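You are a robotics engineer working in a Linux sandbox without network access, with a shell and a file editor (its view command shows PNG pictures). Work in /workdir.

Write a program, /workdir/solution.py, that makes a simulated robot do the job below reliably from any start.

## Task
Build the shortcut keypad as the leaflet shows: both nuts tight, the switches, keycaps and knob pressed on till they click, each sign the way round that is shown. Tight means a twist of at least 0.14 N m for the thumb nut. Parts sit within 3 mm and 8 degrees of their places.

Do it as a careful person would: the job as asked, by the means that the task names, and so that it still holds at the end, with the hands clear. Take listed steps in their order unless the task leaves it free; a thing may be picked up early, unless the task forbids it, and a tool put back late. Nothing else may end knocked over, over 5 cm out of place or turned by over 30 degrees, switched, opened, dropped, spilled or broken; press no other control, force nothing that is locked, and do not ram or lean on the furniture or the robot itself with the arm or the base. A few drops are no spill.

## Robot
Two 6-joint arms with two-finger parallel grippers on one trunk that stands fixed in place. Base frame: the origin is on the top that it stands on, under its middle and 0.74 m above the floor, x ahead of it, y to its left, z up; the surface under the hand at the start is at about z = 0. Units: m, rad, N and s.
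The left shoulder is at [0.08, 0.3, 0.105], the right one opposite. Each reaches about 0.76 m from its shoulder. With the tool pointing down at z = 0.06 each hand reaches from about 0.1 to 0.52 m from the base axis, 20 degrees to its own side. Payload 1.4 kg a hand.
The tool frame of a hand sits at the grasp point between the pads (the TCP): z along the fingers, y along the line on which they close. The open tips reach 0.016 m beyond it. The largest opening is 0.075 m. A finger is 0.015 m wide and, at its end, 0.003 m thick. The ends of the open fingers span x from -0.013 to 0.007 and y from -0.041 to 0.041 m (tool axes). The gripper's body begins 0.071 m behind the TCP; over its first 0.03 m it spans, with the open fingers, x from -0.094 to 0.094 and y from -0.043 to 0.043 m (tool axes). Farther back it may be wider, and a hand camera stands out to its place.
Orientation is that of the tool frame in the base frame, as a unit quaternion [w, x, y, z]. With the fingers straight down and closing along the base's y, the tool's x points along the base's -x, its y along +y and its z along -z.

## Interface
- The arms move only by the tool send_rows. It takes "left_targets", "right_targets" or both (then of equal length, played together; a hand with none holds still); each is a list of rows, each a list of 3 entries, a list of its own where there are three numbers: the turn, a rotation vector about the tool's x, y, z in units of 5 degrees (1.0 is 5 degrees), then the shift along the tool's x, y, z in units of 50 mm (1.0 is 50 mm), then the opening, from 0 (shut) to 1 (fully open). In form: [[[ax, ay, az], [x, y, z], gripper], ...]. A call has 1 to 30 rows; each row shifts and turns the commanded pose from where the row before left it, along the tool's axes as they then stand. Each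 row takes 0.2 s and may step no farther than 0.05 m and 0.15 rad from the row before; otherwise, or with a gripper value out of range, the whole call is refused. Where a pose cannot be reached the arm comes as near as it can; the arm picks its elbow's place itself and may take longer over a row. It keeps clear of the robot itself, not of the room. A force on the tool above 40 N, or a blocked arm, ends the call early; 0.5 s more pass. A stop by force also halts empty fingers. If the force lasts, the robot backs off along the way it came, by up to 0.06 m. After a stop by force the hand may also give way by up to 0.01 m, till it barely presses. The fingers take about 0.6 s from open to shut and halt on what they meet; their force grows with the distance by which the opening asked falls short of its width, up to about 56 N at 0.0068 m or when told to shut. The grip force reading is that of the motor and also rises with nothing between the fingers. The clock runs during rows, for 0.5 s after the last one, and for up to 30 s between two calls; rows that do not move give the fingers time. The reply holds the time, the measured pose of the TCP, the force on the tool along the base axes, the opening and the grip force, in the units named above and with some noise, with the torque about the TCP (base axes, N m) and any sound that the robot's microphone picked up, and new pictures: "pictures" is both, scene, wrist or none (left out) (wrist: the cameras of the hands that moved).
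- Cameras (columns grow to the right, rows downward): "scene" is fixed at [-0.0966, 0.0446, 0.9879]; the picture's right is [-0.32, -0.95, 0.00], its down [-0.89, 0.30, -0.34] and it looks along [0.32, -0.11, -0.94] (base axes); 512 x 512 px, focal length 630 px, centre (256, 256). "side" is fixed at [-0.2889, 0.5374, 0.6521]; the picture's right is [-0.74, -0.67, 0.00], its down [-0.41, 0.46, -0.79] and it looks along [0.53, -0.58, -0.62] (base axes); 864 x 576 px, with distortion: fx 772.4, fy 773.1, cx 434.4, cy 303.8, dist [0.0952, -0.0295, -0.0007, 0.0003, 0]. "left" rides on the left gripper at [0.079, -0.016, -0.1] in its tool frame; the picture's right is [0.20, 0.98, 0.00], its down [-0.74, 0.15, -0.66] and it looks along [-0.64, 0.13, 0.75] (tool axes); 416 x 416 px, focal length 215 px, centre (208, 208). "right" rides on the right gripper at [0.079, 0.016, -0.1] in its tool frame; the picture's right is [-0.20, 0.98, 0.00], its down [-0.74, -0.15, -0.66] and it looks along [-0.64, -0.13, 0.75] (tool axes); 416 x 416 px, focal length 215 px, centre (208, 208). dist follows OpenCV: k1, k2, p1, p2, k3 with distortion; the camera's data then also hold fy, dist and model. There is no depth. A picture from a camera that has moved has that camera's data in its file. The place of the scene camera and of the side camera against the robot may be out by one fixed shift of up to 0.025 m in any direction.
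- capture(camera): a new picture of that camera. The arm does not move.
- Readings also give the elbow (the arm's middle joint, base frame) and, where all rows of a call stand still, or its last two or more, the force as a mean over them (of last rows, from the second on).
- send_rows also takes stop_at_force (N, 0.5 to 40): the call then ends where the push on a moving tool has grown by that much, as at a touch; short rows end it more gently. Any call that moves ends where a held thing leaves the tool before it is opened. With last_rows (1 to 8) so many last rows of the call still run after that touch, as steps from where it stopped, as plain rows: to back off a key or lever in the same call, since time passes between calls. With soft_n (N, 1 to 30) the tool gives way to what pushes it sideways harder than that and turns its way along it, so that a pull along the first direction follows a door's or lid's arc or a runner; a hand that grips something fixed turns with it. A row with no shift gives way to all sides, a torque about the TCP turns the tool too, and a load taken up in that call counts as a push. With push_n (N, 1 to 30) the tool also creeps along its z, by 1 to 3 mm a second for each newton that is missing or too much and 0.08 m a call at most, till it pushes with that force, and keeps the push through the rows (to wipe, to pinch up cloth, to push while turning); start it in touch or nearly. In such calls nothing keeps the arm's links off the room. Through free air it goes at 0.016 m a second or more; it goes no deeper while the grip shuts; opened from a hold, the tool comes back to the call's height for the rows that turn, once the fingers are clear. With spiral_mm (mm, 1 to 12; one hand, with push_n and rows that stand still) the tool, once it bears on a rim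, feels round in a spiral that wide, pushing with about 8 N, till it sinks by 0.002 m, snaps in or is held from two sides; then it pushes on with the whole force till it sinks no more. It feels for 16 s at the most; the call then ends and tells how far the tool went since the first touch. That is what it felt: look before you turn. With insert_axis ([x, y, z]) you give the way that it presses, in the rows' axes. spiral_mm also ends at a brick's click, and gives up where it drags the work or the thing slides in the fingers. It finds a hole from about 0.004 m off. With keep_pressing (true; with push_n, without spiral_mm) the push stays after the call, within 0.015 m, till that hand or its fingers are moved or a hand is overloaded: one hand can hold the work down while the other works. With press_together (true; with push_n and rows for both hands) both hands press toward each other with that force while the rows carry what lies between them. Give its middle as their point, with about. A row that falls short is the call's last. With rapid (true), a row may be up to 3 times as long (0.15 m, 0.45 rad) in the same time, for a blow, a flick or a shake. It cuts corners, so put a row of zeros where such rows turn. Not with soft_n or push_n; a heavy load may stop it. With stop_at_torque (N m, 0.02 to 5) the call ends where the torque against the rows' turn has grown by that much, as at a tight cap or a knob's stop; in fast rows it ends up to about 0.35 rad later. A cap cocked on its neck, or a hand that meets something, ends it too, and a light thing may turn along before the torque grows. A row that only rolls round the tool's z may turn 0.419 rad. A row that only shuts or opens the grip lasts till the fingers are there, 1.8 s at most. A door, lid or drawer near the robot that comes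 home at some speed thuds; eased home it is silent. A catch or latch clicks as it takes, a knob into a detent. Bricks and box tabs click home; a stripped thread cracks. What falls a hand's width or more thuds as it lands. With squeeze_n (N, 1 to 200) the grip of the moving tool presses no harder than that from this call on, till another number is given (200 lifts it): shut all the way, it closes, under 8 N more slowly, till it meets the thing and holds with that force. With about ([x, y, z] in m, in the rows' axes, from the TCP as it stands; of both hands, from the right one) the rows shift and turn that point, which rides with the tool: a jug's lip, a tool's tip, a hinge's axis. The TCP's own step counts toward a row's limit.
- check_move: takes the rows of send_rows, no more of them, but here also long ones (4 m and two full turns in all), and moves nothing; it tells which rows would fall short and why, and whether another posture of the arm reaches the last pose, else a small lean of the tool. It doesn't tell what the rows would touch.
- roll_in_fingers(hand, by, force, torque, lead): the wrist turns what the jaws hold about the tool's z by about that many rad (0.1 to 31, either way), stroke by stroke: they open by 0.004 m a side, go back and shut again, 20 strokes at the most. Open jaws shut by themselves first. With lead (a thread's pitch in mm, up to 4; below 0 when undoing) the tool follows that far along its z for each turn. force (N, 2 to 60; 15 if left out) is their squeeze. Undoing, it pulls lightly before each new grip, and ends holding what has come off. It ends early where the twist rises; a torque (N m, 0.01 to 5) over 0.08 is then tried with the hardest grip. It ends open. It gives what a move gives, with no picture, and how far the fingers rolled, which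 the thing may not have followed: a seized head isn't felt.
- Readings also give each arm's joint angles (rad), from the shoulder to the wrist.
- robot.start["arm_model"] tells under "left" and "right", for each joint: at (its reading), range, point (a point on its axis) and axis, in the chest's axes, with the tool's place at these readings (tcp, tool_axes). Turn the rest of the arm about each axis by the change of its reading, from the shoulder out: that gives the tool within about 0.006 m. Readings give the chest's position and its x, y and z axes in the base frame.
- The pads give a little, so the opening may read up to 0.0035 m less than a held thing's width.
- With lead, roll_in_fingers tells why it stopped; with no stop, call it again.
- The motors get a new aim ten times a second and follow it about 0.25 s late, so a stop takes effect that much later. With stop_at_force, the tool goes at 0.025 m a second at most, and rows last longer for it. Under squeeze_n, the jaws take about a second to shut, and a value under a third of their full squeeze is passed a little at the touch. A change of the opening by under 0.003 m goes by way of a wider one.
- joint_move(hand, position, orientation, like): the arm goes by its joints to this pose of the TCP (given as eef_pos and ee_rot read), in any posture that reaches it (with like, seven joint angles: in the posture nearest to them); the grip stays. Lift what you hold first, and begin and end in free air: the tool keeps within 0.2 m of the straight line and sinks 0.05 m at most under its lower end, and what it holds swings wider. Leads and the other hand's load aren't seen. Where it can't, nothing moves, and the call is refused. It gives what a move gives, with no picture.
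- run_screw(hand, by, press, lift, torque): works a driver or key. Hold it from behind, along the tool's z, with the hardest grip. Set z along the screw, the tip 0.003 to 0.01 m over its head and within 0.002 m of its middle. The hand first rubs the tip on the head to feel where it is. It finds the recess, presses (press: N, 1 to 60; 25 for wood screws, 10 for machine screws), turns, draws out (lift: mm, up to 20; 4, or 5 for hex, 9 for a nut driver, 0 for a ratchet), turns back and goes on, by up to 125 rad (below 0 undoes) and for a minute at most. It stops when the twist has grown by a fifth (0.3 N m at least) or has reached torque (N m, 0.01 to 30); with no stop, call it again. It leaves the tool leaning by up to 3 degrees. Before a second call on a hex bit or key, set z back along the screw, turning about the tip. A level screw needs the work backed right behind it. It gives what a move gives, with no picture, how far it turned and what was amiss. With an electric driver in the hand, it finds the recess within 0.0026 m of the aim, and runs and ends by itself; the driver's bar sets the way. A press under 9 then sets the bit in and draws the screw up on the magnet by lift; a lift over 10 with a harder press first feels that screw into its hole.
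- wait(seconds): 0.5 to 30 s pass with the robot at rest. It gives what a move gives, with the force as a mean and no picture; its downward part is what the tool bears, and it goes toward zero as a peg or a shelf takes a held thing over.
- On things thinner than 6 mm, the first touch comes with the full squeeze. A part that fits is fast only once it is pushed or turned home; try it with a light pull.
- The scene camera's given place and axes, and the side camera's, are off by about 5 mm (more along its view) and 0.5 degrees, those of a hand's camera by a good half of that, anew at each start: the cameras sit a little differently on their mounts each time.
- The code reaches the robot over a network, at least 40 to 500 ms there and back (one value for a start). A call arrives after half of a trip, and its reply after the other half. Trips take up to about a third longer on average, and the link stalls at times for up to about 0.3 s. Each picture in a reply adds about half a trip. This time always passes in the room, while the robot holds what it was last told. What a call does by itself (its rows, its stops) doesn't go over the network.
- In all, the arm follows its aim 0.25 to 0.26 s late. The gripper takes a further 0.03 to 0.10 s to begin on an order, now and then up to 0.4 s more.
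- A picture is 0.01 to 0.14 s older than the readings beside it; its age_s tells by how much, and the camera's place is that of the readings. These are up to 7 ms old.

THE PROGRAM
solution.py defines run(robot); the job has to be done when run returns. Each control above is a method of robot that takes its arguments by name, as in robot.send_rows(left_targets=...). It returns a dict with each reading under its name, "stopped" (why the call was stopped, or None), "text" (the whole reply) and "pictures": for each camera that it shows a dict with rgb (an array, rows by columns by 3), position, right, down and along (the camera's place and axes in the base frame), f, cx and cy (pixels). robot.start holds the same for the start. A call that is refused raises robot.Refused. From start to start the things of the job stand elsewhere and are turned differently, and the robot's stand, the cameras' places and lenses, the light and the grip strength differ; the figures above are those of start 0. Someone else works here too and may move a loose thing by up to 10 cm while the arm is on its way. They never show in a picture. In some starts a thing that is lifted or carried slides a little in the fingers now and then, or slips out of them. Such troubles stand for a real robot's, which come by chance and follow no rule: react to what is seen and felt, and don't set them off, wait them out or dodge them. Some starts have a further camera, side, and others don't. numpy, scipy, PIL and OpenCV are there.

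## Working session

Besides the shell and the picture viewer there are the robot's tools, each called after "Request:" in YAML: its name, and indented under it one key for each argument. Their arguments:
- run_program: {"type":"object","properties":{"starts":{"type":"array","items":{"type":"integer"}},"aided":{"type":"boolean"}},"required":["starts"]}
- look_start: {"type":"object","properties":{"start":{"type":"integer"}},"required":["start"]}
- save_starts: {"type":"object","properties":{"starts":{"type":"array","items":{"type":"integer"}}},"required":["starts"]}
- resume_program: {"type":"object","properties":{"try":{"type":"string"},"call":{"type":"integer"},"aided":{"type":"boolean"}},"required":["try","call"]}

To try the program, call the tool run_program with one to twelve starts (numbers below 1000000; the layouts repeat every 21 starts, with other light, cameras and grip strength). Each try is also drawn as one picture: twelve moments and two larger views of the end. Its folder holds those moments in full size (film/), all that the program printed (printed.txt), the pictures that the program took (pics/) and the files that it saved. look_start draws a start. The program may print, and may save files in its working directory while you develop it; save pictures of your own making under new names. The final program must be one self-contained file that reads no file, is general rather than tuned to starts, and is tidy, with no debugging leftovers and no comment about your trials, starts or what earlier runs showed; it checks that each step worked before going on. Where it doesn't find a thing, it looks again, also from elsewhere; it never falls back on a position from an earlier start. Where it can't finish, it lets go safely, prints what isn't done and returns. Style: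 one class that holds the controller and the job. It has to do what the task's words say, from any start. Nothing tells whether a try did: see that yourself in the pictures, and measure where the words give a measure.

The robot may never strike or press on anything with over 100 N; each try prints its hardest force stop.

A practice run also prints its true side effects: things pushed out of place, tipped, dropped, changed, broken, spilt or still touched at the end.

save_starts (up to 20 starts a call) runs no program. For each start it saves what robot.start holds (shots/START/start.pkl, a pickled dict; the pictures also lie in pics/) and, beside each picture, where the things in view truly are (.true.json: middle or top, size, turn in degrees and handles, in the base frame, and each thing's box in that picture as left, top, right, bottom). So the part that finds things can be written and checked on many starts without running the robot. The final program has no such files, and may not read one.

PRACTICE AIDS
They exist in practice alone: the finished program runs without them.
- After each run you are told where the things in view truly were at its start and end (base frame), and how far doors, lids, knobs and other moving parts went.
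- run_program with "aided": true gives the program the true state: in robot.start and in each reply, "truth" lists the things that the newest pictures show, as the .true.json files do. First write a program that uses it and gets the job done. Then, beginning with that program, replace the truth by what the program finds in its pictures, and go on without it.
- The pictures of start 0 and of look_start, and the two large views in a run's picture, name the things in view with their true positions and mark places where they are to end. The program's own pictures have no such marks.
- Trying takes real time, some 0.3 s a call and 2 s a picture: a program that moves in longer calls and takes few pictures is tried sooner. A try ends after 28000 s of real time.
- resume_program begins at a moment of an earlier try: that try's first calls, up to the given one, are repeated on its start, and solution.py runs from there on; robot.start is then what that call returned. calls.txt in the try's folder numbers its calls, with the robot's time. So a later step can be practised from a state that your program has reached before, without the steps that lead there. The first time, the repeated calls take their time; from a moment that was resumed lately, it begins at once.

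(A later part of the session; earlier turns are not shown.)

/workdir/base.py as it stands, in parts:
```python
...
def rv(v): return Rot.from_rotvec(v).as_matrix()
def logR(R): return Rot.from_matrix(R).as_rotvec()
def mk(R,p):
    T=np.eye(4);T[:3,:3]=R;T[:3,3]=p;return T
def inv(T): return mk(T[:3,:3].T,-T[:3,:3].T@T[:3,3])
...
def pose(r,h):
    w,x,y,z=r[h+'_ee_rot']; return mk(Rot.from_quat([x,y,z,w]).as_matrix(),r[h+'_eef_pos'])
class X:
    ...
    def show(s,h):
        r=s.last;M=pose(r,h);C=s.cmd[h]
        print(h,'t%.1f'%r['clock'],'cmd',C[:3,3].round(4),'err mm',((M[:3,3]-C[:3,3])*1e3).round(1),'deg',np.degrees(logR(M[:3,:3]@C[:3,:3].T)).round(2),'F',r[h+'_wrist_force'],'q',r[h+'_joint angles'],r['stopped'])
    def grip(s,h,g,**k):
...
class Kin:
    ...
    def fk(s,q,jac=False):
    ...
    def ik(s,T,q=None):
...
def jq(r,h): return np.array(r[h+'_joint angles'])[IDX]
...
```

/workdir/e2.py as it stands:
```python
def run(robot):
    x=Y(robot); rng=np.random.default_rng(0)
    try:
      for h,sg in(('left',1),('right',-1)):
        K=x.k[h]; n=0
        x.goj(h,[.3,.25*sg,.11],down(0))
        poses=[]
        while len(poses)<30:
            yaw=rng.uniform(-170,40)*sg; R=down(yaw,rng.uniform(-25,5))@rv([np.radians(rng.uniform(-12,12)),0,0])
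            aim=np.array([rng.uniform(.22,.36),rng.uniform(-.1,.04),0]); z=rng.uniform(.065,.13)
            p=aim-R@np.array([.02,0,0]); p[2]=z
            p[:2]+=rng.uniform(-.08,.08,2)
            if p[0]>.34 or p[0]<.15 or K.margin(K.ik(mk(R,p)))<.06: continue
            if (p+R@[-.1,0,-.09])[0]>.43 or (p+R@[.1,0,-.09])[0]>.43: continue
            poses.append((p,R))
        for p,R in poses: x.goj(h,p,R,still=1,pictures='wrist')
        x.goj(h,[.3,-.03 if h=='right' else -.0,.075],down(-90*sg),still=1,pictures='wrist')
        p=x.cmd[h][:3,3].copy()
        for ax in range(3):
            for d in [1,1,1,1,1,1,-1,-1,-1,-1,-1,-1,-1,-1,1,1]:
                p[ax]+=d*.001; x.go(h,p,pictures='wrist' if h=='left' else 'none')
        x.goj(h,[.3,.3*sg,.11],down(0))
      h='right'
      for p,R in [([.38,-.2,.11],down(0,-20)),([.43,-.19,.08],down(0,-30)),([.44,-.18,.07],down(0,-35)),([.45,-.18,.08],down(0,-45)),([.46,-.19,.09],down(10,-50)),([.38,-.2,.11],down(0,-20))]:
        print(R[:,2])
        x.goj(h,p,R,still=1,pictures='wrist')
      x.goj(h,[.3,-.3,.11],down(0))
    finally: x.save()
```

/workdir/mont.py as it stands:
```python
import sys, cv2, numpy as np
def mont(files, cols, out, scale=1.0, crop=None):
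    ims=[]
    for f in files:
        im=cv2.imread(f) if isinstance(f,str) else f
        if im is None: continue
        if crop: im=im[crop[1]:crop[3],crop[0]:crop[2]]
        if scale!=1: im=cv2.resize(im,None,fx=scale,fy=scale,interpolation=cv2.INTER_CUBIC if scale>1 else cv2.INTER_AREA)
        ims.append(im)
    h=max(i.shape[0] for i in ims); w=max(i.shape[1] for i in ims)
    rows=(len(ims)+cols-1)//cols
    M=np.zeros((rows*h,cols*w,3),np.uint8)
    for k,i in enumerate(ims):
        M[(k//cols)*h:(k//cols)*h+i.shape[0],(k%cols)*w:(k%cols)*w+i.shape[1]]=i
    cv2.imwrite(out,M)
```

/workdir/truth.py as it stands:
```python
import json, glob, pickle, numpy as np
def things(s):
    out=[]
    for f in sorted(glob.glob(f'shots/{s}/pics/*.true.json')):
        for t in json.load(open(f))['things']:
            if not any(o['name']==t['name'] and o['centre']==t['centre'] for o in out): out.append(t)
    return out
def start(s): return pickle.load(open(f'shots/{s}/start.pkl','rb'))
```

View /workdir/view/a.png

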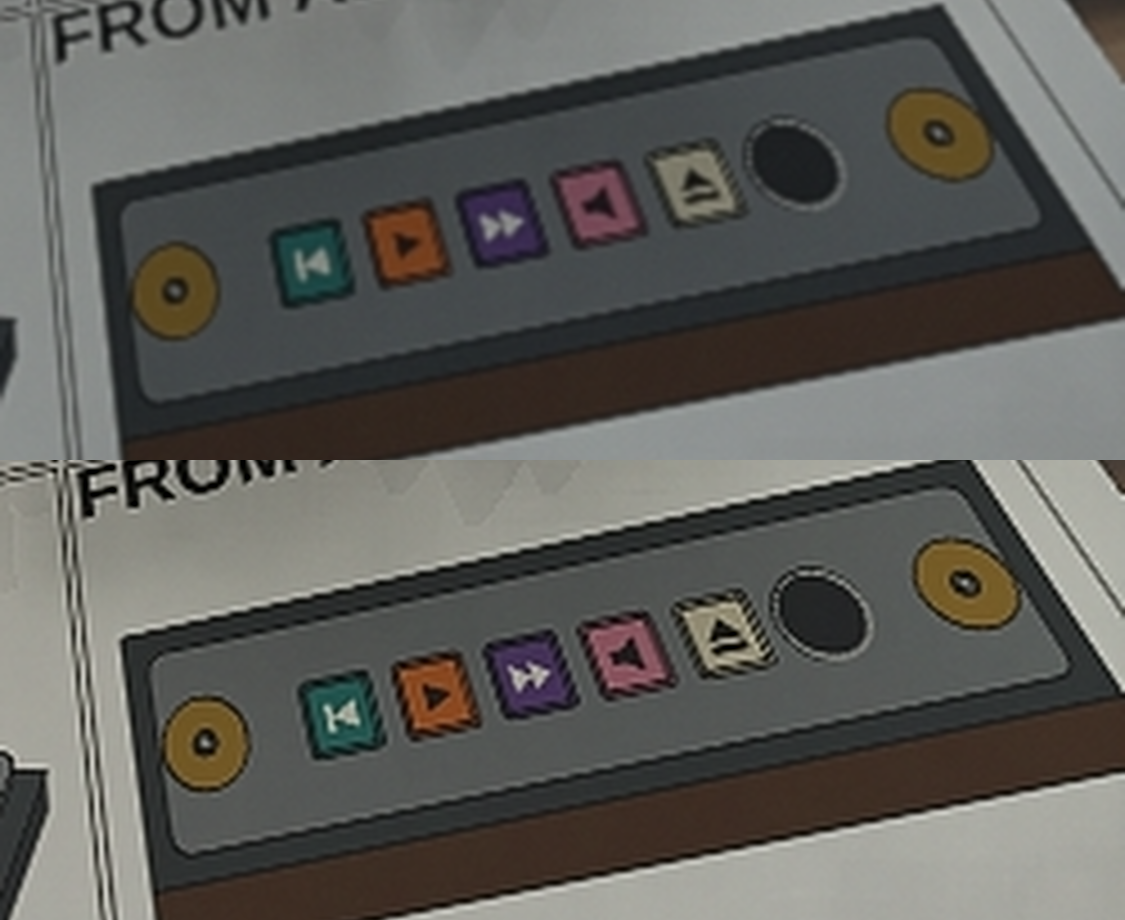

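```bash
cd /workdir
python3 -c "
from mont import *
d='runs/003_start0/pics/'
def c(f,x,y,r=32):
    im=cv2.imread(d+f); im=cv2.copyMakeBorder(im,r,r,r,r,0)[y:y+2*r,x:x+2*r]
    return cv2.resize(im,(384,384),interpolation=cv2.INTER_CUBIC)
mont([c('007_left.png',204,170),c('011_left.png',60,65),c('020_right.png',128,130),c('020_right.png',30,45,40),c('014_left.png',188,195),c('014_left.png',60,190),c('012_left.png',238,122),c('023_right.png',230,40,45),c('012_left.png',190,85),c('013_left.png',233,35),c('012_left.png',312,20),c('023_right.png',60,117)],4,'view/a.png')
"
```

```text
(no output)
```

View /workdir/view/a.png

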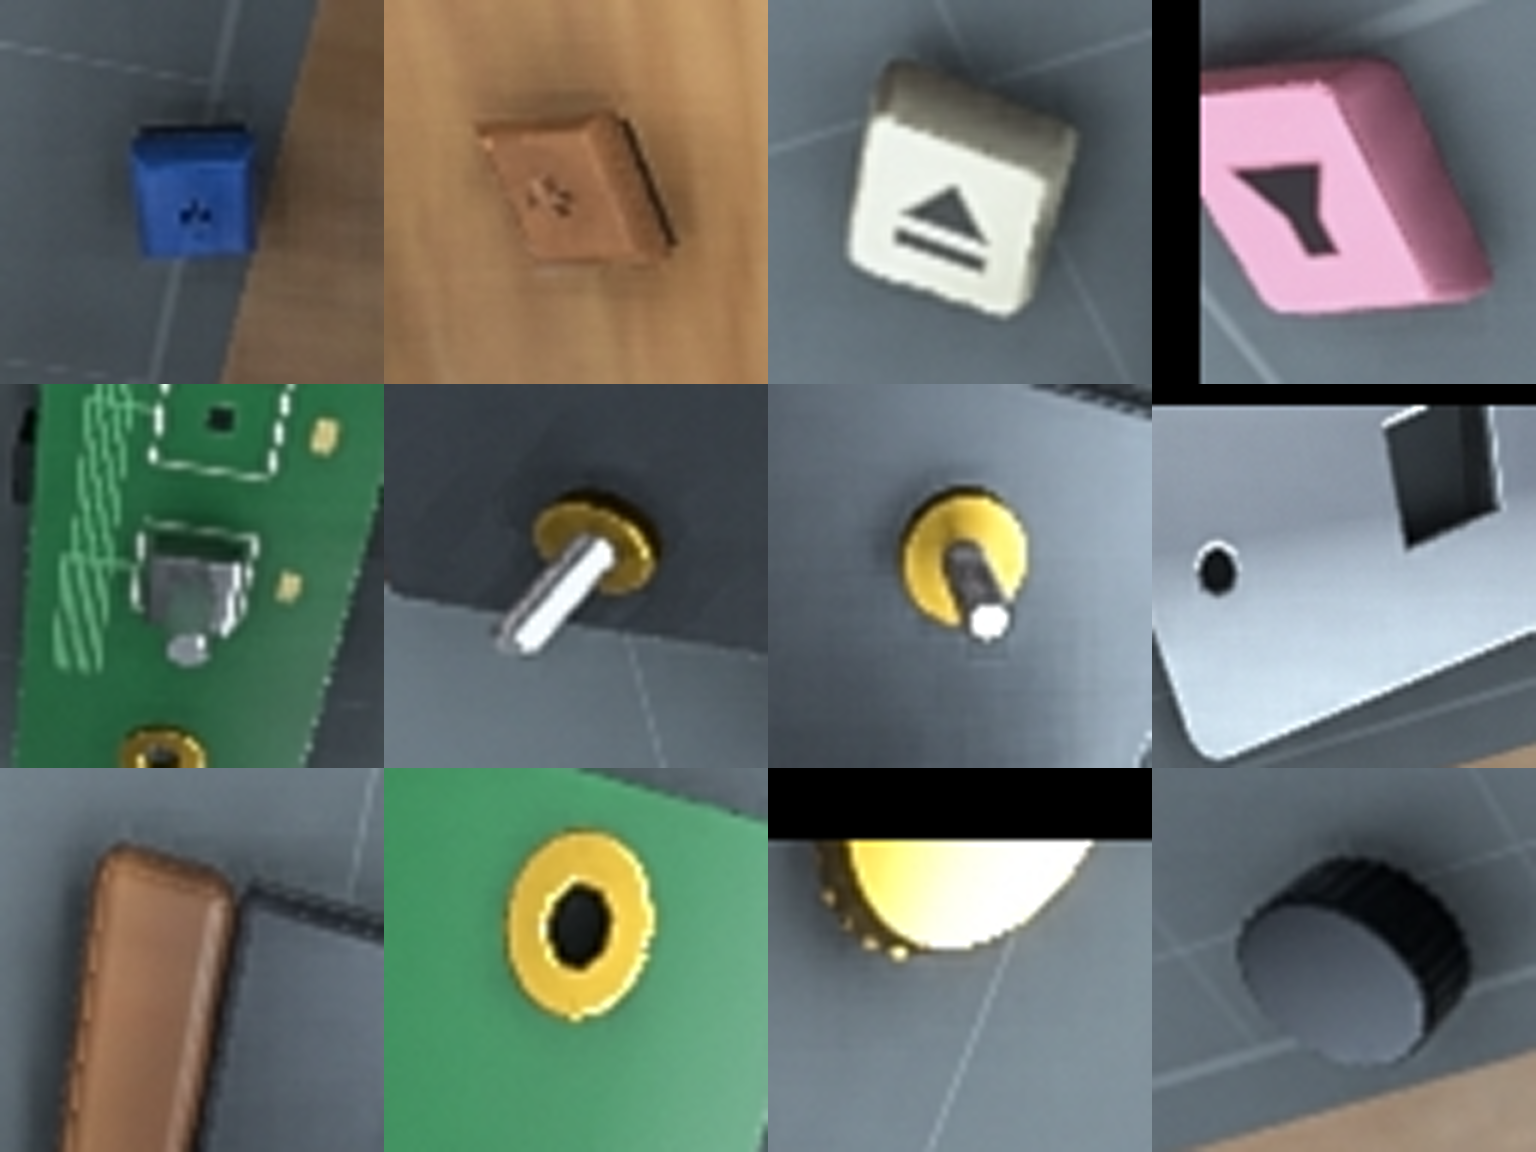

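```bash
cd /workdir; cat > vis0.py <<'E'
from base import *
import cv2
from scipy.ndimage import map_coordinates
def camT(p): return mk(Rot.from_matrix(np.c_[p['right'],p['down'],p['along']]).as_matrix(),p['position'])
def proj(Tco,P,f=215.2,c=207.5):
    Q=P@Tco[:3,:3].T+Tco[:3,3]; return Q[:,:2]/np.maximum(Q[:,2:],1e-3)*f+c
def rect(img,Tco,z,x0,x1,y0,y1,res):
    xs=np.arange(x0,x1,res);ys=np.arange(y1,y0,-res);X,Y_=np.meshgrid(xs,ys)
    uv=proj(Tco,np.c_[X.ravel(),Y_.ravel(),np.full(X.size,z)]).reshape(*X.shape,2).astype(np.float32)
    return cv2.remap(img,uv[...,0],uv[...,1],cv2.INTER_CUBIC)
def poly(pts,z,step=.003,closed=True):
    pts=np.array(pts,float);P=[];T=[]
    for a,b in zip(pts,np.roll(pts,-1,0) if closed else pts[1:]):
        n=max(1,int(round(np.linalg.norm(b-a)/step)));t=(np.arange(n)+.5)/n
        P.append(np.c_[a+t[:,None]*(b-a),np.full(n,z)]);T.append(np.tile(np.r_[(b-a)/np.linalg.norm(b-a),0],(n,1)))
    return np.vstack(P),np.vstack(T)
def box(cx,cy,w,h,z,cut=0,step=.003):
    o=[]
    for a,b in [((-w/2+cut,-h/2),(w/2-cut,-h/2)),((w/2,-h/2+cut),(w/2,h/2-cut)),((w/2-cut,h/2),(-w/2+cut,h/2)),((-w/2,h/2-cut),(-w/2,-h/2+cut))]:
        o.append(poly(np.array([a,b])+[cx,cy],z,step,False))
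    return cat(o)
def circ(cx,cy,r,z,n=12):
    a=np.arange(n)*2*np.pi/n; return np.c_[cx+r*np.cos(a),cy+r*np.sin(a),np.full(n,z)],np.c_[-np.sin(a),np.cos(a),0*a]
def cat(o): return np.vstack([a[0] for a in o]),np.vstack([a[1] for a in o])
def se3(d): return mk(rv(d[3:]),d[:3])
def edges(img,mask,Tco,P,T,r):
    uv=proj(Tco,P);t=proj(Tco,P+T*1e-4)-uv;t/=np.linalg.norm(t,axis=1)[:,None]+1e-12;n=np.c_[t[:,1],-t[:,0]]
    s=np.arange(-r-1,r+1.01,.25)
    prof=0
    for k in(-1,0,1):
        G=(uv[:,None]+n[:,None]*s[None,:,None]+t[:,None]*k*.8).astype(np.float32)
        prof=prof+cv2.remap(img,G[...,0],G[...,1],cv2.INTER_CUBIC)/3
    g=np.linalg.norm(prof[:,4:]-prof[:,:-4],axis=2);s=s[2:-2]
    sc=np.sqrt(g)*np.exp(-.5*(s/r)**2); pk=np.zeros_like(g,bool);pk[:,1:-1]=(g[:,1:-1]>=g[:,:-2])&(g[:,1:-1]>g[:,2:]);sc=sc*pk
    i=sc.argmax(1).clip(1,len(s)-2);a=np.arange(len(P));den=g[a,i-1]-2*g[a,i]+g[a,i+1]
    off=s[i]+.25*.5*(g[a,i-1]-g[a,i+1])/np.where(den<0,den,-1e9)
    ui=uv.round().astype(int).clip(0,415);ok=(sc.max(1)>0)&(uv>3).all(1)&(uv<412).all(1)&mask[ui[:,1],ui[:,0]]
    return uv+n*off[:,None],n,ok*g[a,i]/(g[a,i]+10)
def track(img,mask,Tco,P,T,rs=(8,6,4,3,2,2,1.5),prior=1e-3):
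    for r in rs:
        e,n,w=edges(img,mask,Tco,P,T,r)
        for it in range(3):
            uv=proj(Tco,P);res=((e-uv)*n).sum(1)
            J=np.stack([((proj(Tco@se3(np.eye(6)[k]*1e-6),P)-uv)*n).sum(1)/1e-6 for k in range(6)],1)
            W=w/(1+(res/(r*.3))**2)
            Tco=Tco@se3(np.linalg.solve(J.T@(J*W[:,None])+np.diag([1e4]*3+[300]*3),J.T@(W*res)))
    return Tco,(w*(abs(res)<.7)).sum(),res,w
def coarse(img,mask,Tco,P,T,R=40,st=2):
    gx=cv2.Sobel(img,-1,1,0)/8;gy=cv2.Sobel(img,-1,0,1)/8;Z=((gx+1j*gy)**2).sum(2);Z=Z/(abs(Z)+30)*mask
    Z=cv2.GaussianBlur(Z.real,(0,0),1.5)+1j*cv2.GaussianBlur(Z.imag,(0,0),1.5);Z=np.pad(Z,1)
    out=[]
    import itertools
    for a,b,c in itertools.product(np.arange(-9,9.1,.75),np.arange(-9,9.1,.75),[-4,-2,0,2,4]):
        M=mk(rv(np.radians([a,b,c])),[0,0,0])@Tco
        uv=proj(M,P[::3]);t=proj(M,P[::3]+T[::3]*1e-4)-uv;nn=(t[:,1]-1j*t[:,0])**2;nn/=abs(nn)+1e-20
        ui=(uv.round().astype(int)+1).clip(0,417);out.append(((Z[ui[:,1],ui[:,0]]*nn.conj()).real.sum(),M))
    out.sort(key=lambda o:-o[0]);return [o[1] for o in out[:4]]
def draw(img,Tco,P,k=2,col=(255,0,0),im=None):
    if im is None: im=cv2.resize(img.astype(np.uint8),None,fx=k,fy=k,interpolation=cv2.INTER_CUBIC)
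    for u in proj(Tco,P): cv2.circle(im,tuple(((u+.5)*k-.5).round().clip(-9,9999).astype(int).tolist()),1,col,-1)
    return im
def flat(x,y,yaw,z=0): return mk(rv([0,0,np.radians(yaw)]),[x,y,z])
def load(run):
    L=pickle.load(open(run+'/log.pkl','rb')); out=[]
    for l in L[1:]:
        for h,p in l[2]['pictures'].items():
            if h in('left','right'): out.append(dict(h=h,img=p['rgb'],C=camT(p),q=jq(l[2],h),T=pose(l[2],h),cmd=l[3][h],F=l[2][h+'_wrist_force'],M=l[2][h+'_ft_torque']))
    return L[0][2],out
E
cat > t1.py <<'E'
from vis0 import *
from mont import mont
st,V=load('runs/004_start0')
for h in('left','right'):
    A=np.stack([v['img'] for v in V if v['h']==h][:30]).astype(np.float32).mean(3)
    lo=np.percentile(A,75,axis=0); cv2.imwrite(f'view/m_{h}.png',np.median(A,0))
plate=box(0,0,.214,.048,0,.005)
ims=[]
for v in [V[30],V[-7] if 0 else V[109]]:
    img=v['img'].astype(np.float32);mask=np.ones((416,416),bool)
    for O,mod,z in[(flat(.371,-.051,-85,.014),plate,0),(flat(.297,-.05,-90,.012),box(0,0,.21,.044,0,.005),0)]:
        best=max((track(img,mask,M,*mod) for M in coarse(img,mask,inv(v['C'])@O,*mod)),key=lambda o:o[1])
        print(best[1],len(mod[0]));ims.append(rect(v['img'][...,::-1],best[0],0,-.115,.115,-.028,.028,.0002))
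mont(ims,1,'view/a.png')
E
python3 t1.py
```

```text
123.839386 162
124.585556 156
95.878204 162
92.18309 156[ WARN:0@0.789] global loadsave.cpp:1063 imwrite_ Unsupported depth image for selected encoder is fallbacked to CV_8U.
```

View /workdir/view/a.png

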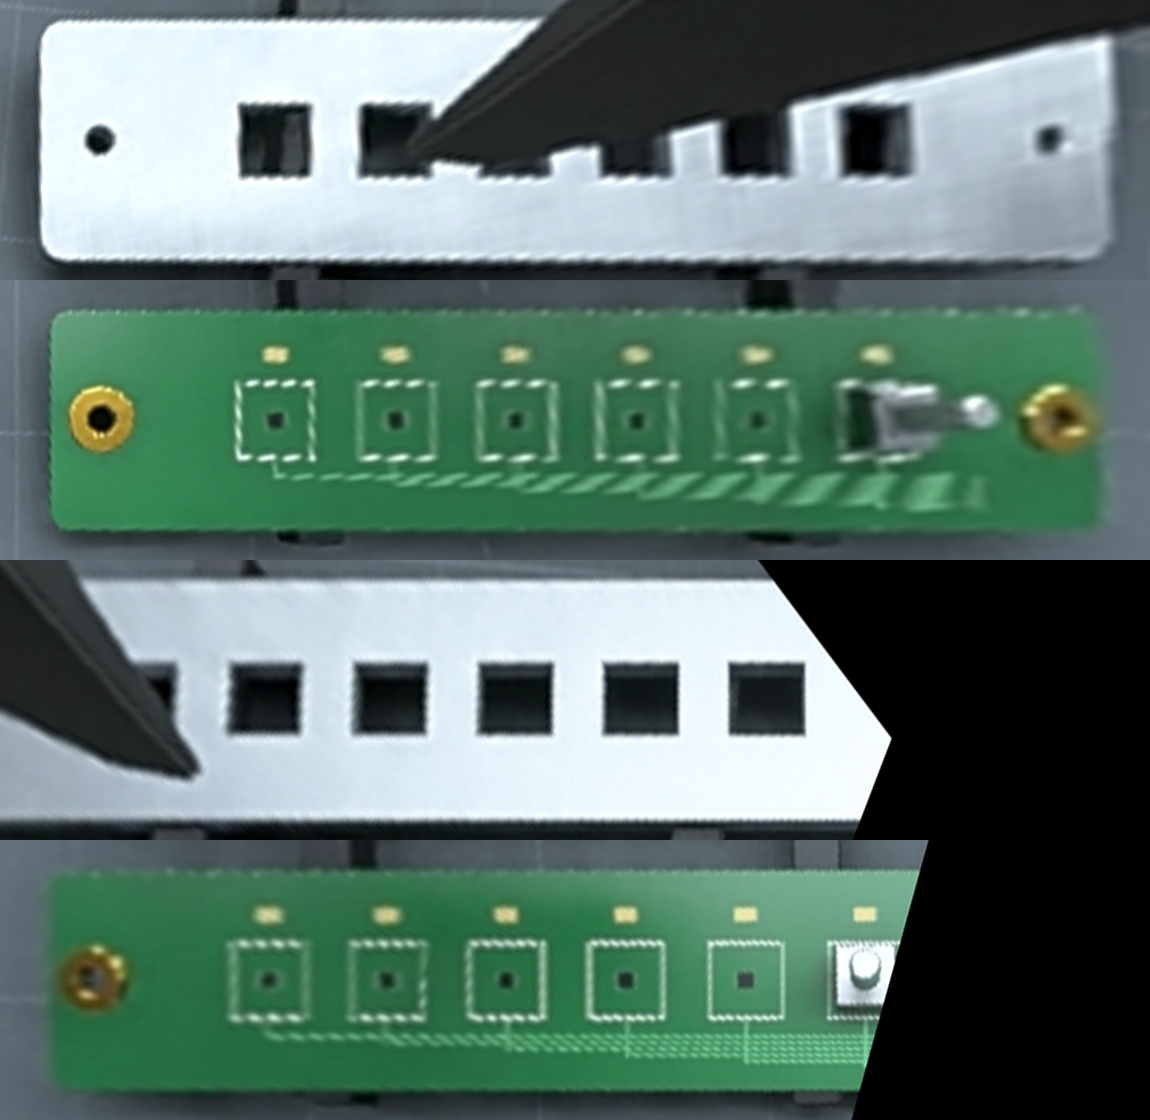

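```bash
cd /workdir; cat > t2.py <<'E'
from vis0 import *
import sys
from scipy.optimize import least_squares
run=sys.argv[1]
st,V=load(run)
masks={}
for h in('left','right'):
    A=np.stack([v['img'] for v in V if v['h']==h][:30]).astype(np.float32).mean(3)
    m=(np.median(A,0)<62).astype(np.uint8); m[345:]=1
    m=cv2.morphologyEx(m,cv2.MORPH_CLOSE,np.ones((25,25)))
    for u in range(416):
        k=np.nonzero(m[:,u])[0]
        if len(k): m[k[0]:,u]=1
    masks[h]=cv2.dilate(m,np.ones((7,7)))==0
xs=np.arange(-.06,.061,.024)
plate=cat([box(0,0,.214,.048,0,.005)]+[box(x,0,.0144,.0144,0,.001) for x in xs]+[circ(x,0,.0028,0,8) for x in(-.095,.095)])
board=cat([box(0,0,.21,.044,0,.004)]+[box(x,.013,.0045,.003,0) for x in xs]+[box(x,0,.003,.003,0) for x in xs[:5]]+[circ(x,0,.0065,0.001,12) for x in(-.095,.095)])
def joint(Op,Ob): return cat([(m[0]@O[:3,:3].T+O[:3,3],m[1]@O[:3,:3].T) for m,O in((plate,Op),(board,Ob))])
Op,Ob=flat(.371,-.051,-85,.014),flat(.297,-.05,-90,.012)
V=V[:-6]
for rnd in range(2):
  mod=joint(Op,Ob);c0=mk(np.eye(3),[.33,-.05,.01]);mod=(mod[0]-c0[:3,3],mod[1]);rel=[]
  for v in V:
    img=v['img'].astype(np.float32);mask=masks[v['h']]
    S=coarse(img,mask,inv(v['C'])@c0,*mod) if rnd==0 else [inv(v['Ct'])@c0]
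    best=max((track(img,mask,M,*mod) for M in S),key=lambda o:o[1])
    v['Ct']=c0@inv(best[0]);v['n']=best[1];v['nv']=(best[3]>0).sum()
    a=track(img,mask,inv(v['Ct'])@Op,*plate,rs=(2,1.5,1.5));b=track(img,mask,inv(v['Ct'])@Ob,*board,rs=(2,1.5,1.5))
    if a[1]>150 and b[1]>110:
        D=inv(a[0])@b[0];rel.append(np.r_[D[:3,3],logR(D[:3,:3])])
  rel=np.array(rel);m=np.median(rel,0);print(len(rel),(m*1e3).round(2),(np.median(abs(rel-m),0)*1e3).round(2))
  Ob=Op@mk(rv([0,0,m[5]]),m[:3])
for v in V: del v['img']
pickle.dump((st['arm_model'],V,masks),open(run+'/cal.pkl','wb'))
for v in V[:31:2]+V[79::2]:
    print(v['h'][0],int(v['n']),v['nv'],((v['Ct']-v['C'])[:3,3]*1e3).round(1),np.degrees(logR(v['Ct'][:3,:3]@v['C'][:3,:3].T)).round(2),v['q'].round(2))
E
python3 t2.py runs/004_start0 & python3 t2.py runs/004_start21 > o.txt; wait; head -2 o.txt
```

```text
90 [ -8.15 -73.26  -2.17   2.6    2.4  -93.77] [0.07 0.07 0.33 4.02 1.05 0.4 ]
90 [ -8.15 -73.26  -2.17   2.57   2.35 -93.81] [0.07 0.07 0.32 4.14 1.09 0.4 ]
l 346 378 [ 4.4  4.4 -3.5] [ 2.46  0.41 -0.5 ] [1.02 0.16 1.66 1.13 1.85 0.39]
l 445 483 [ 3.5  4.1 -3.6] [ 2.79  0.14 -0.49] [1.07 0.35 1.41 1.12 1.57 0.19]
l 307 337 [ 5.1  5.4 -2.2] [ 2.74 -0.55 -0.66] [ 1.32  0.53  1.35  1.26  1.67 -0.  ]
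l 416 490 [ 2.5  2.9 -0.3] [ 2.66  0.51 -0.83] [ 0.79  0.34  1.57  1.09  1.42 -0.78]
l 434 478 [ 3.7  3.1 -4.6] [ 2.61  0.73 -0.4 ] [0.93 0.45 1.39 1.07 1.79 0.56]
l 397 439 [ 2.7  1.1 -7. ] [ 2.42  0.61 -0.82] [0.94 0.37 1.6  0.95 1.67 1.14]
l 417 448 [ 3.8  2.7 -1.5] [ 2.57  0.35 -0.35] [ 0.98  0.65  0.99  1.45  1.73 -0.12]
l 359 411 [ 5.8  5.9 -1.9] [ 2.7  -0.72 -0.46] [ 1.12  0.2   1.66  1.25  1.58 -1.6 ]
l 398 439 [ 2.5  1.7 -0.2] [ 2.52  0.04 -1.01] [ 0.85  0.38  1.44  1.34  1.4  -0.29]
l 356 408 [ 4.4  3.  -0.1] [ 2.47 -0.91 -0.87] [ 1.1   0.24  1.65  1.33  1.62 -1.41]
l 257 288 [ 5.   3.6 -4.6] [ 2.39  0.41 -0.55] [0.99 0.04 1.94 1.   1.69 0.76]
l 252 272 [ 4.   5.9 -0.6] [ 2.85 -0.65 -0.39] [ 1.05  0.21  1.81  0.99  1.28 -0.58]
l 293 320 [ 2.2  1.5 -3.5] [ 2.58  0.34 -0.86] [0.92 0.55 1.37 1.21 1.44 0.5 ]
l 353 385 [ 2.3  2.3 -3.2] [ 2.59  0.37 -0.84] [0.92 0.4  1.5  1.1  1.55 0.48]
l 214 245 [ 3.5  0.5 -5.3] [ 1.8   0.62 -0.84] [0.78 0.42 1.51 1.26 1.83 1.26]
l 382 434 [ 2.4  2.8 -0.1] [ 2.77 -0.07 -0.79] [ 0.96  0.58  1.26  1.29  1.57 -0.6 ]
r 314 349 [-12.5   2.8  -7.5] [ 4.01  0.55 -2.99] [ 0.96  0.37  1.43  1.24  1.5  -0.66]
r 264 302 [-14.2   2.3  -7.8] [ 3.71  0.34 -3.42] [ 0.97  0.28  1.55  1.35  1.38 -0.91]
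r 162 188 [-12.9   3.2  -7.5] [ 3.56  0.24 -2.82] [ 0.9   0.85  0.74  1.45  1.39 -0.49]
r 129 150 [-12.2   1.9  -5.9] [ 3.91  1.08 -2.47] [ 1.01  0.42  1.47  0.99  1.39 -0.79]
r 433 491 [-7.3  5.5  4.7] [ 4.66 -0.05 -2.06] [ 0.82 -0.14  2.11  0.84  1.83  0.75]
r 396 448 [-6.9  4.5 -2.6] [ 3.91 -1.19 -3.03] [0.65 0.41 1.47 1.25 1.62 0.39]
r 338 375 [-9.2  5.2  2. ] [ 4.06  0.66 -1.82] [0.94 0.3  1.6  0.89 1.6  0.52]
r 216 271 [-12.3   0.3  -3.5] [ 3.51  0.52 -2.69] [ 0.82  0.33  1.51  1.22  1.26 -1.68]
r 300 371 [-12.4  -0.1  -4.1] [ 3.57 -0.16 -3.19] [ 0.79  0.39  1.48  1.36  1.34 -1.72]
r 256 307 [-12.8   3.   -5.3] [ 4.02  0.4  -2.18] [ 0.86  0.34  1.64  0.9   1.4  -0.84]
r 404 451 [-5.8  5.5 -1.5] [ 4.43 -0.25 -3.19] [0.88 0.65 1.18 1.27 1.85 0.71]
r 366 445 [-12.1  -1.2  -4.4] [ 3.94 -0.64 -3.36] [ 0.7   0.22  1.62  1.42  1.49 -1.82]
r 158 183 [-13.5   4.   -5.1] [ 4.08  1.12 -1.59] [ 1.02  0.23  1.62  0.91  1.49 -0.72]
r 429 492 [-8.6  3.7  0.1] [ 4.   -0.45 -1.77] [ 0.61  0.11  1.97  0.66  1.37 -0.1 ]
r 69 206 [-11.2   4.8 -12.1] [ -6.89 -10.19   2.89] [ 1.12  0.28  1.63  1.14  1.48 -1.52]
r 338 384 [-12.8   1.5  -9. ] [ 4.12 -0.03 -3.36] [ 0.92  0.48  1.42  1.24  1.57 -0.64]
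86 [ -8.33 -73.23  -1.99   4.09   4.08 -93.82] [0.12 0.04 0.11 4.8  1.06 0.34]
86 [ -8.34 -73.23  -2.     4.14   4.06 -93.81] [0.12 0.04 0.11 4.51 1.03 0.41]
```

```bash
cd /workdir; cat > t3.py <<'E'
from vis0 import *
import sys
from scipy.optimize import least_squares
np.set_printoptions(linewidth=200,suppress=True)
for run in sys.argv[1:]:
  am,V0,masks=pickle.load(open(run+'/cal.pkl','rb'))
  for h in('left','right'):
    K=Kin({'arm_model':am},h)
    V=[v for v in V0 if v['h']==h and v['n']>200 and v['n']>.75*v['nv']]
    for v in V:
        v['q']=K.ik(v['T'],v['q']);v['qc']=K.ik(v['cmd'],v['q'])
    X0=np.mean([inv(v['T'])@v['C'] for v in V],0);X0=mk(Rot.from_matrix(X0[:3,:3]).as_matrix(),X0[:3,3])
    for v in V:
        q=v['q']=K.ik(v['C']@inv(X0),v['q']);T,J,A,P=K.fk(q,True)
        com=[(1.3,(P[1]+P[2])/2,1),(1.2,(P[2]+P[3])/2,2),(.4,P[3],3),(.4,P[4],4),(.7,T[:3,3]-.12*T[:3,2]-.04*T[:3,0],5)]
        v['tau']=np.array([sum(A[j]@np.cross(c-P[j],[0,0,-9.81*m]) for m,c,k in com if k>=j) for j in range(6)])
    Vm=[v for v in V0[:30]+V0[79:109] if any(v is u for u in V)]
    def model(x,use,v):
        z=np.zeros(36);z[use]=x
        q=v['q']+z[:6]+z[12:18]*v['tau']+z[24:30]*np.tanh((v['qc']-v['q'])/.002)+z[30:36]*(v['q']-[.9,.3,1.5,1.2,1.57,0])
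        return se3(z[18:24])@K.fk(q)@X0@se3(z[6:12])
    def res(x,use,V):
        o=[]
        for v in V:
            M=model(x,use,v);aim=inv(v['Ct'])@np.r_[.33,-.05,.01,1];o.append(np.r_[((M-v['Ct'])@aim)[:3]*1e3,np.degrees(logR(M[:3,:3]@v['Ct'][:3,:3].T))*2])
        return np.array(o)
    B=list(range(12))
    for name,use in[('off+cam',B),('+base',B+list(range(18,24))),('+grav',B+[13,14,15,16]+list(range(18,24))),('+grav+lash',B+[13,14,15,16]+list(range(18,30))),('all',B+[13,14,15,16]+list(range(18,36)))]:
        sig=np.r_[[.1]*6,[.003]*3,[.006]*3,[.02]*6,[.002]*3,[.003]*3,[.01]*6,[.02]*6][use]
        s=least_squares(lambda x:np.r_[res(x,use,Vm).ravel(),x/sig*.3],np.zeros(len(use)),loss='soft_l1',f_scale=.5)
        r=res(s.x,use,Vm);z=np.zeros(36);z[use]=s.x
        print(h,name,len(Vm),'rms',np.sqrt((r**2).mean(0)).round(2))
        if name in('+grav+lash','off+cam'):print('    off',np.degrees(z[:6]).round(2),'cam',(z[6:12]*1e3).round(1),'grav',np.degrees(z[12:18]).round(2),'base',(z[18:24]*1e3).round(1),'lash',np.degrees(z[24:30]).round(2))
        if name=='+grav' and h=='left' and run.endswith('0'): print(res(s.x,use,V[-48::3]).round(2).T)
E
python3 t3.py runs/004_start0 runs/004_start21
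```

```text
left off+cam 29 rms [1.25 1.97 1.24 0.43 0.45 0.43]
    off [-0.48  1.16 -0.43  1.    1.43 -1.03] cam [-2.1 -0.3 -1.7 11.8 -2.6 -0.8] grav [0. 0. 0. 0. 0. 0.] base [0. 0. 0. 0. 0. 0.] lash [0. 0. 0. 0. 0. 0.]
left +base 29 rms [0.82 1.04 0.54 0.29 0.39 0.34]
left +grav 29 rms [0.78 0.88 0.31 0.17 0.24 0.35]
[[ 0.75  0.79  0.79  0.19 -0.55 -0.62  1.07  1.39  0.44 -0.62 -1.09 -1.15 -0.3  -0.16 -0.11 -0.51]
 [ 0.38  0.57  0.21 -0.36 -1.29 -1.15 -0.39 -0.19 -0.38 -0.77 -0.8  -0.7  -0.06 -0.88 -1.06 -1.25]
 [ 0.14 -0.04 -0.    0.09  0.11  0.06  0.36  0.77  0.5   0.2   0.11  0.19  0.31  0.2  -0.2  -0.03]
 [ 0.    0.08  0.04  0.01 -0.04 -0.06 -0.13 -0.15 -0.07  0.08  0.13  0.15  0.15 -0.   -0.1  -0.1 ]
 [ 0.33  0.36  0.34  0.31  0.18  0.26  0.1   0.17  0.23  0.29  0.5   0.25  0.37  0.24  0.27  0.24]
 [ 0.14  0.17  0.18 -0.01 -0.2  -0.22  0.2   0.21  0.03 -0.17 -0.25 -0.21 -0.01 -0.15 -0.16 -0.18]]
left +grav+lash 29 rms [0.25 0.32 0.21 0.14 0.16 0.09]
    off [ 0.51  0.29 -0.01  1.6   0.73 -0.01] cam [-2.1 -2.1  0.5  5.9 -0.6  0.8] grav [ 0.    0.03 -0.01  1.1   1.97  0.  ] base [ 11.2   1.7  -3.6   0.6 -13.4  -2.1] lash [-0.18 -0.04 -0.   -0.03 -0.09 -0.07]
left all 29 rms [0.23 0.32 0.19 0.13 0.16 0.09]
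right off+cam 23 rms [1.   1.27 2.68 0.5  0.48 0.39]
    off [ 0.35 -2.55  3.97 -4.34 -2.7   3.31] cam [-1.   3.  -1.1 -5.4 -6.8 -4.2] grav [0. 0. 0. 0. 0. 0.] base [0. 0. 0. 0. 0. 0.] lash [0. 0. 0. 0. 0. 0.]
right +base 23 rms [0.61 0.77 0.5  0.23 0.23 0.38]
right +grav 23 rms [0.47 0.62 0.23 0.25 0.25 0.38]
right +grav+lash 23 rms [0.24 0.21 0.22 0.15 0.15 0.13]
    off [-0.69 -0.11  0.63 -3.58 -3.24  2.36] cam [-1.2  1.2  1.1 -3.9 -2.7 -1.2] grav [ 0.    0.06 -0.03  0.61  1.8   0.  ] base [-11.2  -5.3  -0.1  -3.5 -12.2  -3. ] lash [-0.15 -0.02 -0.03 -0.03 -0.05 -0.03]
right all 23 rms [0.22 0.18 0.18 0.14 0.14 0.08]
left off+cam 29 rms [1.33 1.93 0.98 0.47 0.44 0.43]
    off [-0.59  0.91 -0.13  0.81  1.27 -1.33] cam [-1.1  0.5  4.8  9.6 -4.6 -3.1] grav [0. 0. 0. 0. 0. 0.] base [0. 0. 0. 0. 0. 0.] lash [0. 0. 0. 0. 0. 0.]
left +base 29 rms [0.84 1.06 0.56 0.33 0.41 0.31]
left +grav 29 rms [0.76 0.87 0.31 0.25 0.27 0.31]
left +grav+lash 29 rms [0.34 0.45 0.25 0.15 0.23 0.16]
    off [ 0.57 -0.19  0.18  1.59  0.85 -0.16] cam [-1.1 -1.6  7.4  3.8 -2.4 -1.4] grav [ 0.    0.04 -0.02  1.1   2.22  0.  ] base [11.   1.9 -3.1 -0.7 -7.9 -2.1] lash [-0.17 -0.04 -0.01 -0.05 -0.08 -0.07]
left all 29 rms [0.33 0.44 0.23 0.15 0.23 0.15]
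right off+cam 23 rms [1.12 1.27 2.8  0.45 0.45 0.37]
    off [ 0.29 -2.53  3.82 -3.98 -2.64  3.74] cam [ 1.2  2.2 -0.9 -2.2 -0.2 -0.6] grav [0. 0. 0. 0. 0. 0.] base [0. 0. 0. 0. 0. 0.] lash [0. 0. 0. 0. 0. 0.]
right +base 23 rms [0.64 0.69 0.49 0.23 0.25 0.36]
right +grav 23 rms [0.49 0.59 0.23 0.21 0.22 0.36]
right +grav+lash 23 rms [0.33 0.31 0.21 0.12 0.16 0.22]
    off [-0.56 -0.32  0.59 -3.22 -3.1   2.91] cam [ 1.1  0.4  1.5 -0.8  3.5  2.5] grav [ 0.    0.07 -0.06  0.75  1.23  0.  ] base [-10.7  -6.5  -0.2  -5.   -9.2  -3. ] lash [-0.14 -0.02 -0.04 -0.02 -0.07 -0.02]
right all 23 rms [0.34 0.3  0.19 0.11 0.16 0.18]
```

```bash
cd /workdir
cat > t4.py <<'E'
from vis0 import *
np.set_printoptions(linewidth=200,suppress=True)
for run in ['runs/004_start0','runs/004_start21']:
  L=pickle.load(open(run+'/log.pkl','rb'))
  for h in('left','right'):
    K=Kin(L[0][2],h);D=[];q0=None
    for l in L[1:]:
        if h+'_targets' not in l[1]: continue
        q=jq(l[2],h);qc=K.ik(l[3][h],q)
        if q0 is not None: D.append(np.r_[qc-q,q-q0])
        q0=q
    D=np.array(D)*1e3
    print(h)
    for j in range(6):
        a=D[:31];p=a[a[:,6+j]>30,j];n=a[a[:,6+j]<-30,j]
        print('  j',j,np.percentile(p,[10,50,90]).round(1),np.percentile(n,[10,50,90]).round(1))
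    if h=='left' and run[-1]=='0': print(np.c_[D[31:,:6],np.cumsum(D[31:,6:],0)][:48:].round(0).astype(int)[:32].T)
E
python3 t4.py
```

```text
left
  j 0 [2.9 5.  6.6] [-5.5 -4.8 -3.4]
  j 1 [ 3.5  7.2 13.4] [-15.8 -14.6 -10.7]
  j 2 [ 5.1  8.  12.6] [-15.1  -5.2   1.2]
  j 3 [ 1.1  3.9 13.7] [-11.7  -7.2  -2.3]
  j 4 [ 5.   7.3 10. ] [-10.2  -6.9  -5.1]
  j 5 [4.2 7.8 9.7] [-9.7 -7.1 -5.5]
[[ -3  -5  -4  -6  -4  -6  -4  -2   0   0   0   2   2   4   2   0  -2  -1   2  -2  -1  -3  -1  -2   0  -1   0   2   1   2   1   0]
 [ 14  14  14  15  15  18  15  13   3   0  -2  -5  -7 -10  -7  -5  -8 -12 -16 -17 -21 -24 -21 -17 -14 -10  -6  -3   1   3  -1  -3]
 [ -9 -13  -9 -11 -13 -14 -10  -6   5   9  13  17  18  18  14  10  16  21  18  18  17  21  13   7   4   0  -3   2   2   5  11  16]
 [  5   7   7   9  11  10  11   7  -6  -5  -9  -8 -10 -11 -10  -8 -10 -12 -14 -15 -14 -17 -14 -12  -9  -7  -5  -4  -2  -6  -6  -6]
 [ -3  -3  -3  -3  -3  -3  -3  -3  -3  -3  -3  -3  -3  -3  -3  -3  -3  -3  -3  -3  -3  -3  -3  -3  -3  -3  -3  -3  -3  -3  -3  -3]
 [ -7  -9  -8 -10  -8 -10  -8  -6  -4  -2   0   2   2   4   2   0  -1  -1  -2  -4  -5  -6  -5  -4  -2  -1   1   2   1   5   3   0]
 [ -2  -2  -5  -5  -9  -9  -9  -9  -9  -7  -5  -5  -3  -3  -3  -3  -3  -5  -9  -7  -9  -9  -9  -7  -7  -5  -5  -5  -3  -3  -3  -3]
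 [  0   2   5   7   9   9   9   9  16  16  16  16  16  16  16  16  16  16  16  14  14  14  14  14  14  14  14  14  14  16  16  14]
 [ -2  -2 -10 -12 -14 -17 -17 -17 -24 -24 -24 -24 -21 -17 -17 -17 -17 -16  -7  -2   5   7   9   9   7   5   2  -9 -14 -23 -23 -23]
 [  2   2   3   3   3   5   3   5  16  14  16  14  14  14  14  14  14  14  14  12   9  10   9   9   9   9   9  10  10  16  14  12]
 [  0   0   0   0   0   0   0   0   0   0   0   0   0   0   0   0   0   0   0   0   0   0   0   0   0   0   0   0   0   0   0   0]
 [ -2  -2  -5  -5  -9  -9  -9  -9  -9  -9  -9  -9  -7  -7  -7  -7  -7  -9  -9  -9  -9  -9  -9  -9  -9  -9  -9  -9  -7  -9  -9  -7]]
right
  j 0 [1.  3.4 4.8] [-8.5 -6.7 -5. ]
  j 1 [ 4.4  9.2 13. ] [-18.  -14.3  -9.7]
  j 2 [ 6.3 10.5 18.3] [-14.7  -9.5   0.9]
  j 3 [-4.3  4.4  9.5] [-12.6  -6.3  -1.1]
  j 4 [ 5.3  7.5 11.2] [-11.3  -7.4  -4.6]
  j 5 [3.3 6.5 8.7] [-11.5  -9.1  -6.2]
left
  j 0 [1.7 3.6 7.6] [-8.3 -4.5 -1.6]
  j 1 [ 3.9  9.8 15.7] [-19.1 -14.8 -11.9]
  j 2 [ 4.8 10.6 16.5] [-14.9  -9.1  -1.5]
  j 3 [-1.4  4.7  9.6] [-11.2  -5.5  -2.6]
  j 4 [ 6.1  8.1 11.8] [-9.1 -6.7 -4.9]
  j 5 [ 6.1  8.3 11.6] [-11.6 -10.   -6.1]
right
  j 0 [-1.1  2.   5.7] [-8.7 -6.8 -5.1]
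  j 1 [ 4.3  8.5 13.5] [-19.6 -11.5  -8.6]
  j 2 [ 0.3  7.3 15.6] [-13.2  -6.    5.7]
  j 3 [-3.8  1.6  8.5] [-11.4  -5.8   0.5]
  j 4 [ 3.8  7.7 10.4] [-10.4  -8.5  -5.4]
  j 5 [2.5 6.6 9.2] [-12.3  -9.7  -7.5]
```

```bash
cd /workdir; cat > t4.py <<'E'
from vis0 import *
import cv2
np.set_printoptions(linewidth=250,suppress=True)
for run in ['runs/004_start0']:
    am,V,masks=pickle.load(open(run+'/cal.pkl','rb'))
    K=Kin({'arm_model':am},'left');V=V[30:79]
    X0=np.mean([inv(v['T'])@v['C'] for v in V],0);X0=mk(Rot.from_matrix(X0[:3,:3]).as_matrix(),X0[:3,3])
    print(X0.round(5))
    q=np.array([K.ik(v['C']@inv(X0),v['q']) for v in V]);qc=np.array([K.ik(v['cmd'],v['q']) for v in V])
    im=np.full((900,1000,3),255,np.uint8)
    for j in range(4):
        for a,c in((q,(255,0,0)),(qc,(0,0,255))):
            pts=np.c_[np.arange(len(q))*20+10,110+j*220-(a[:,j]-qc[:,j].mean())*3500].astype(np.int32)
            cv2.polylines(im,[pts],False,c,1)
            for p in pts: cv2.circle(im,tuple(p.tolist()),2,c,-1)
    cv2.imwrite('view/a.png',im)
E
python3 t4.py
```

```text
[[ 0.20406 -0.73717 -0.64415  0.07884]
 [ 0.97896  0.15478  0.13299 -0.0166 ]
 [ 0.00167 -0.65774  0.75325 -0.10069]
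 [ 0.       0.       0.       1.     ]]
```

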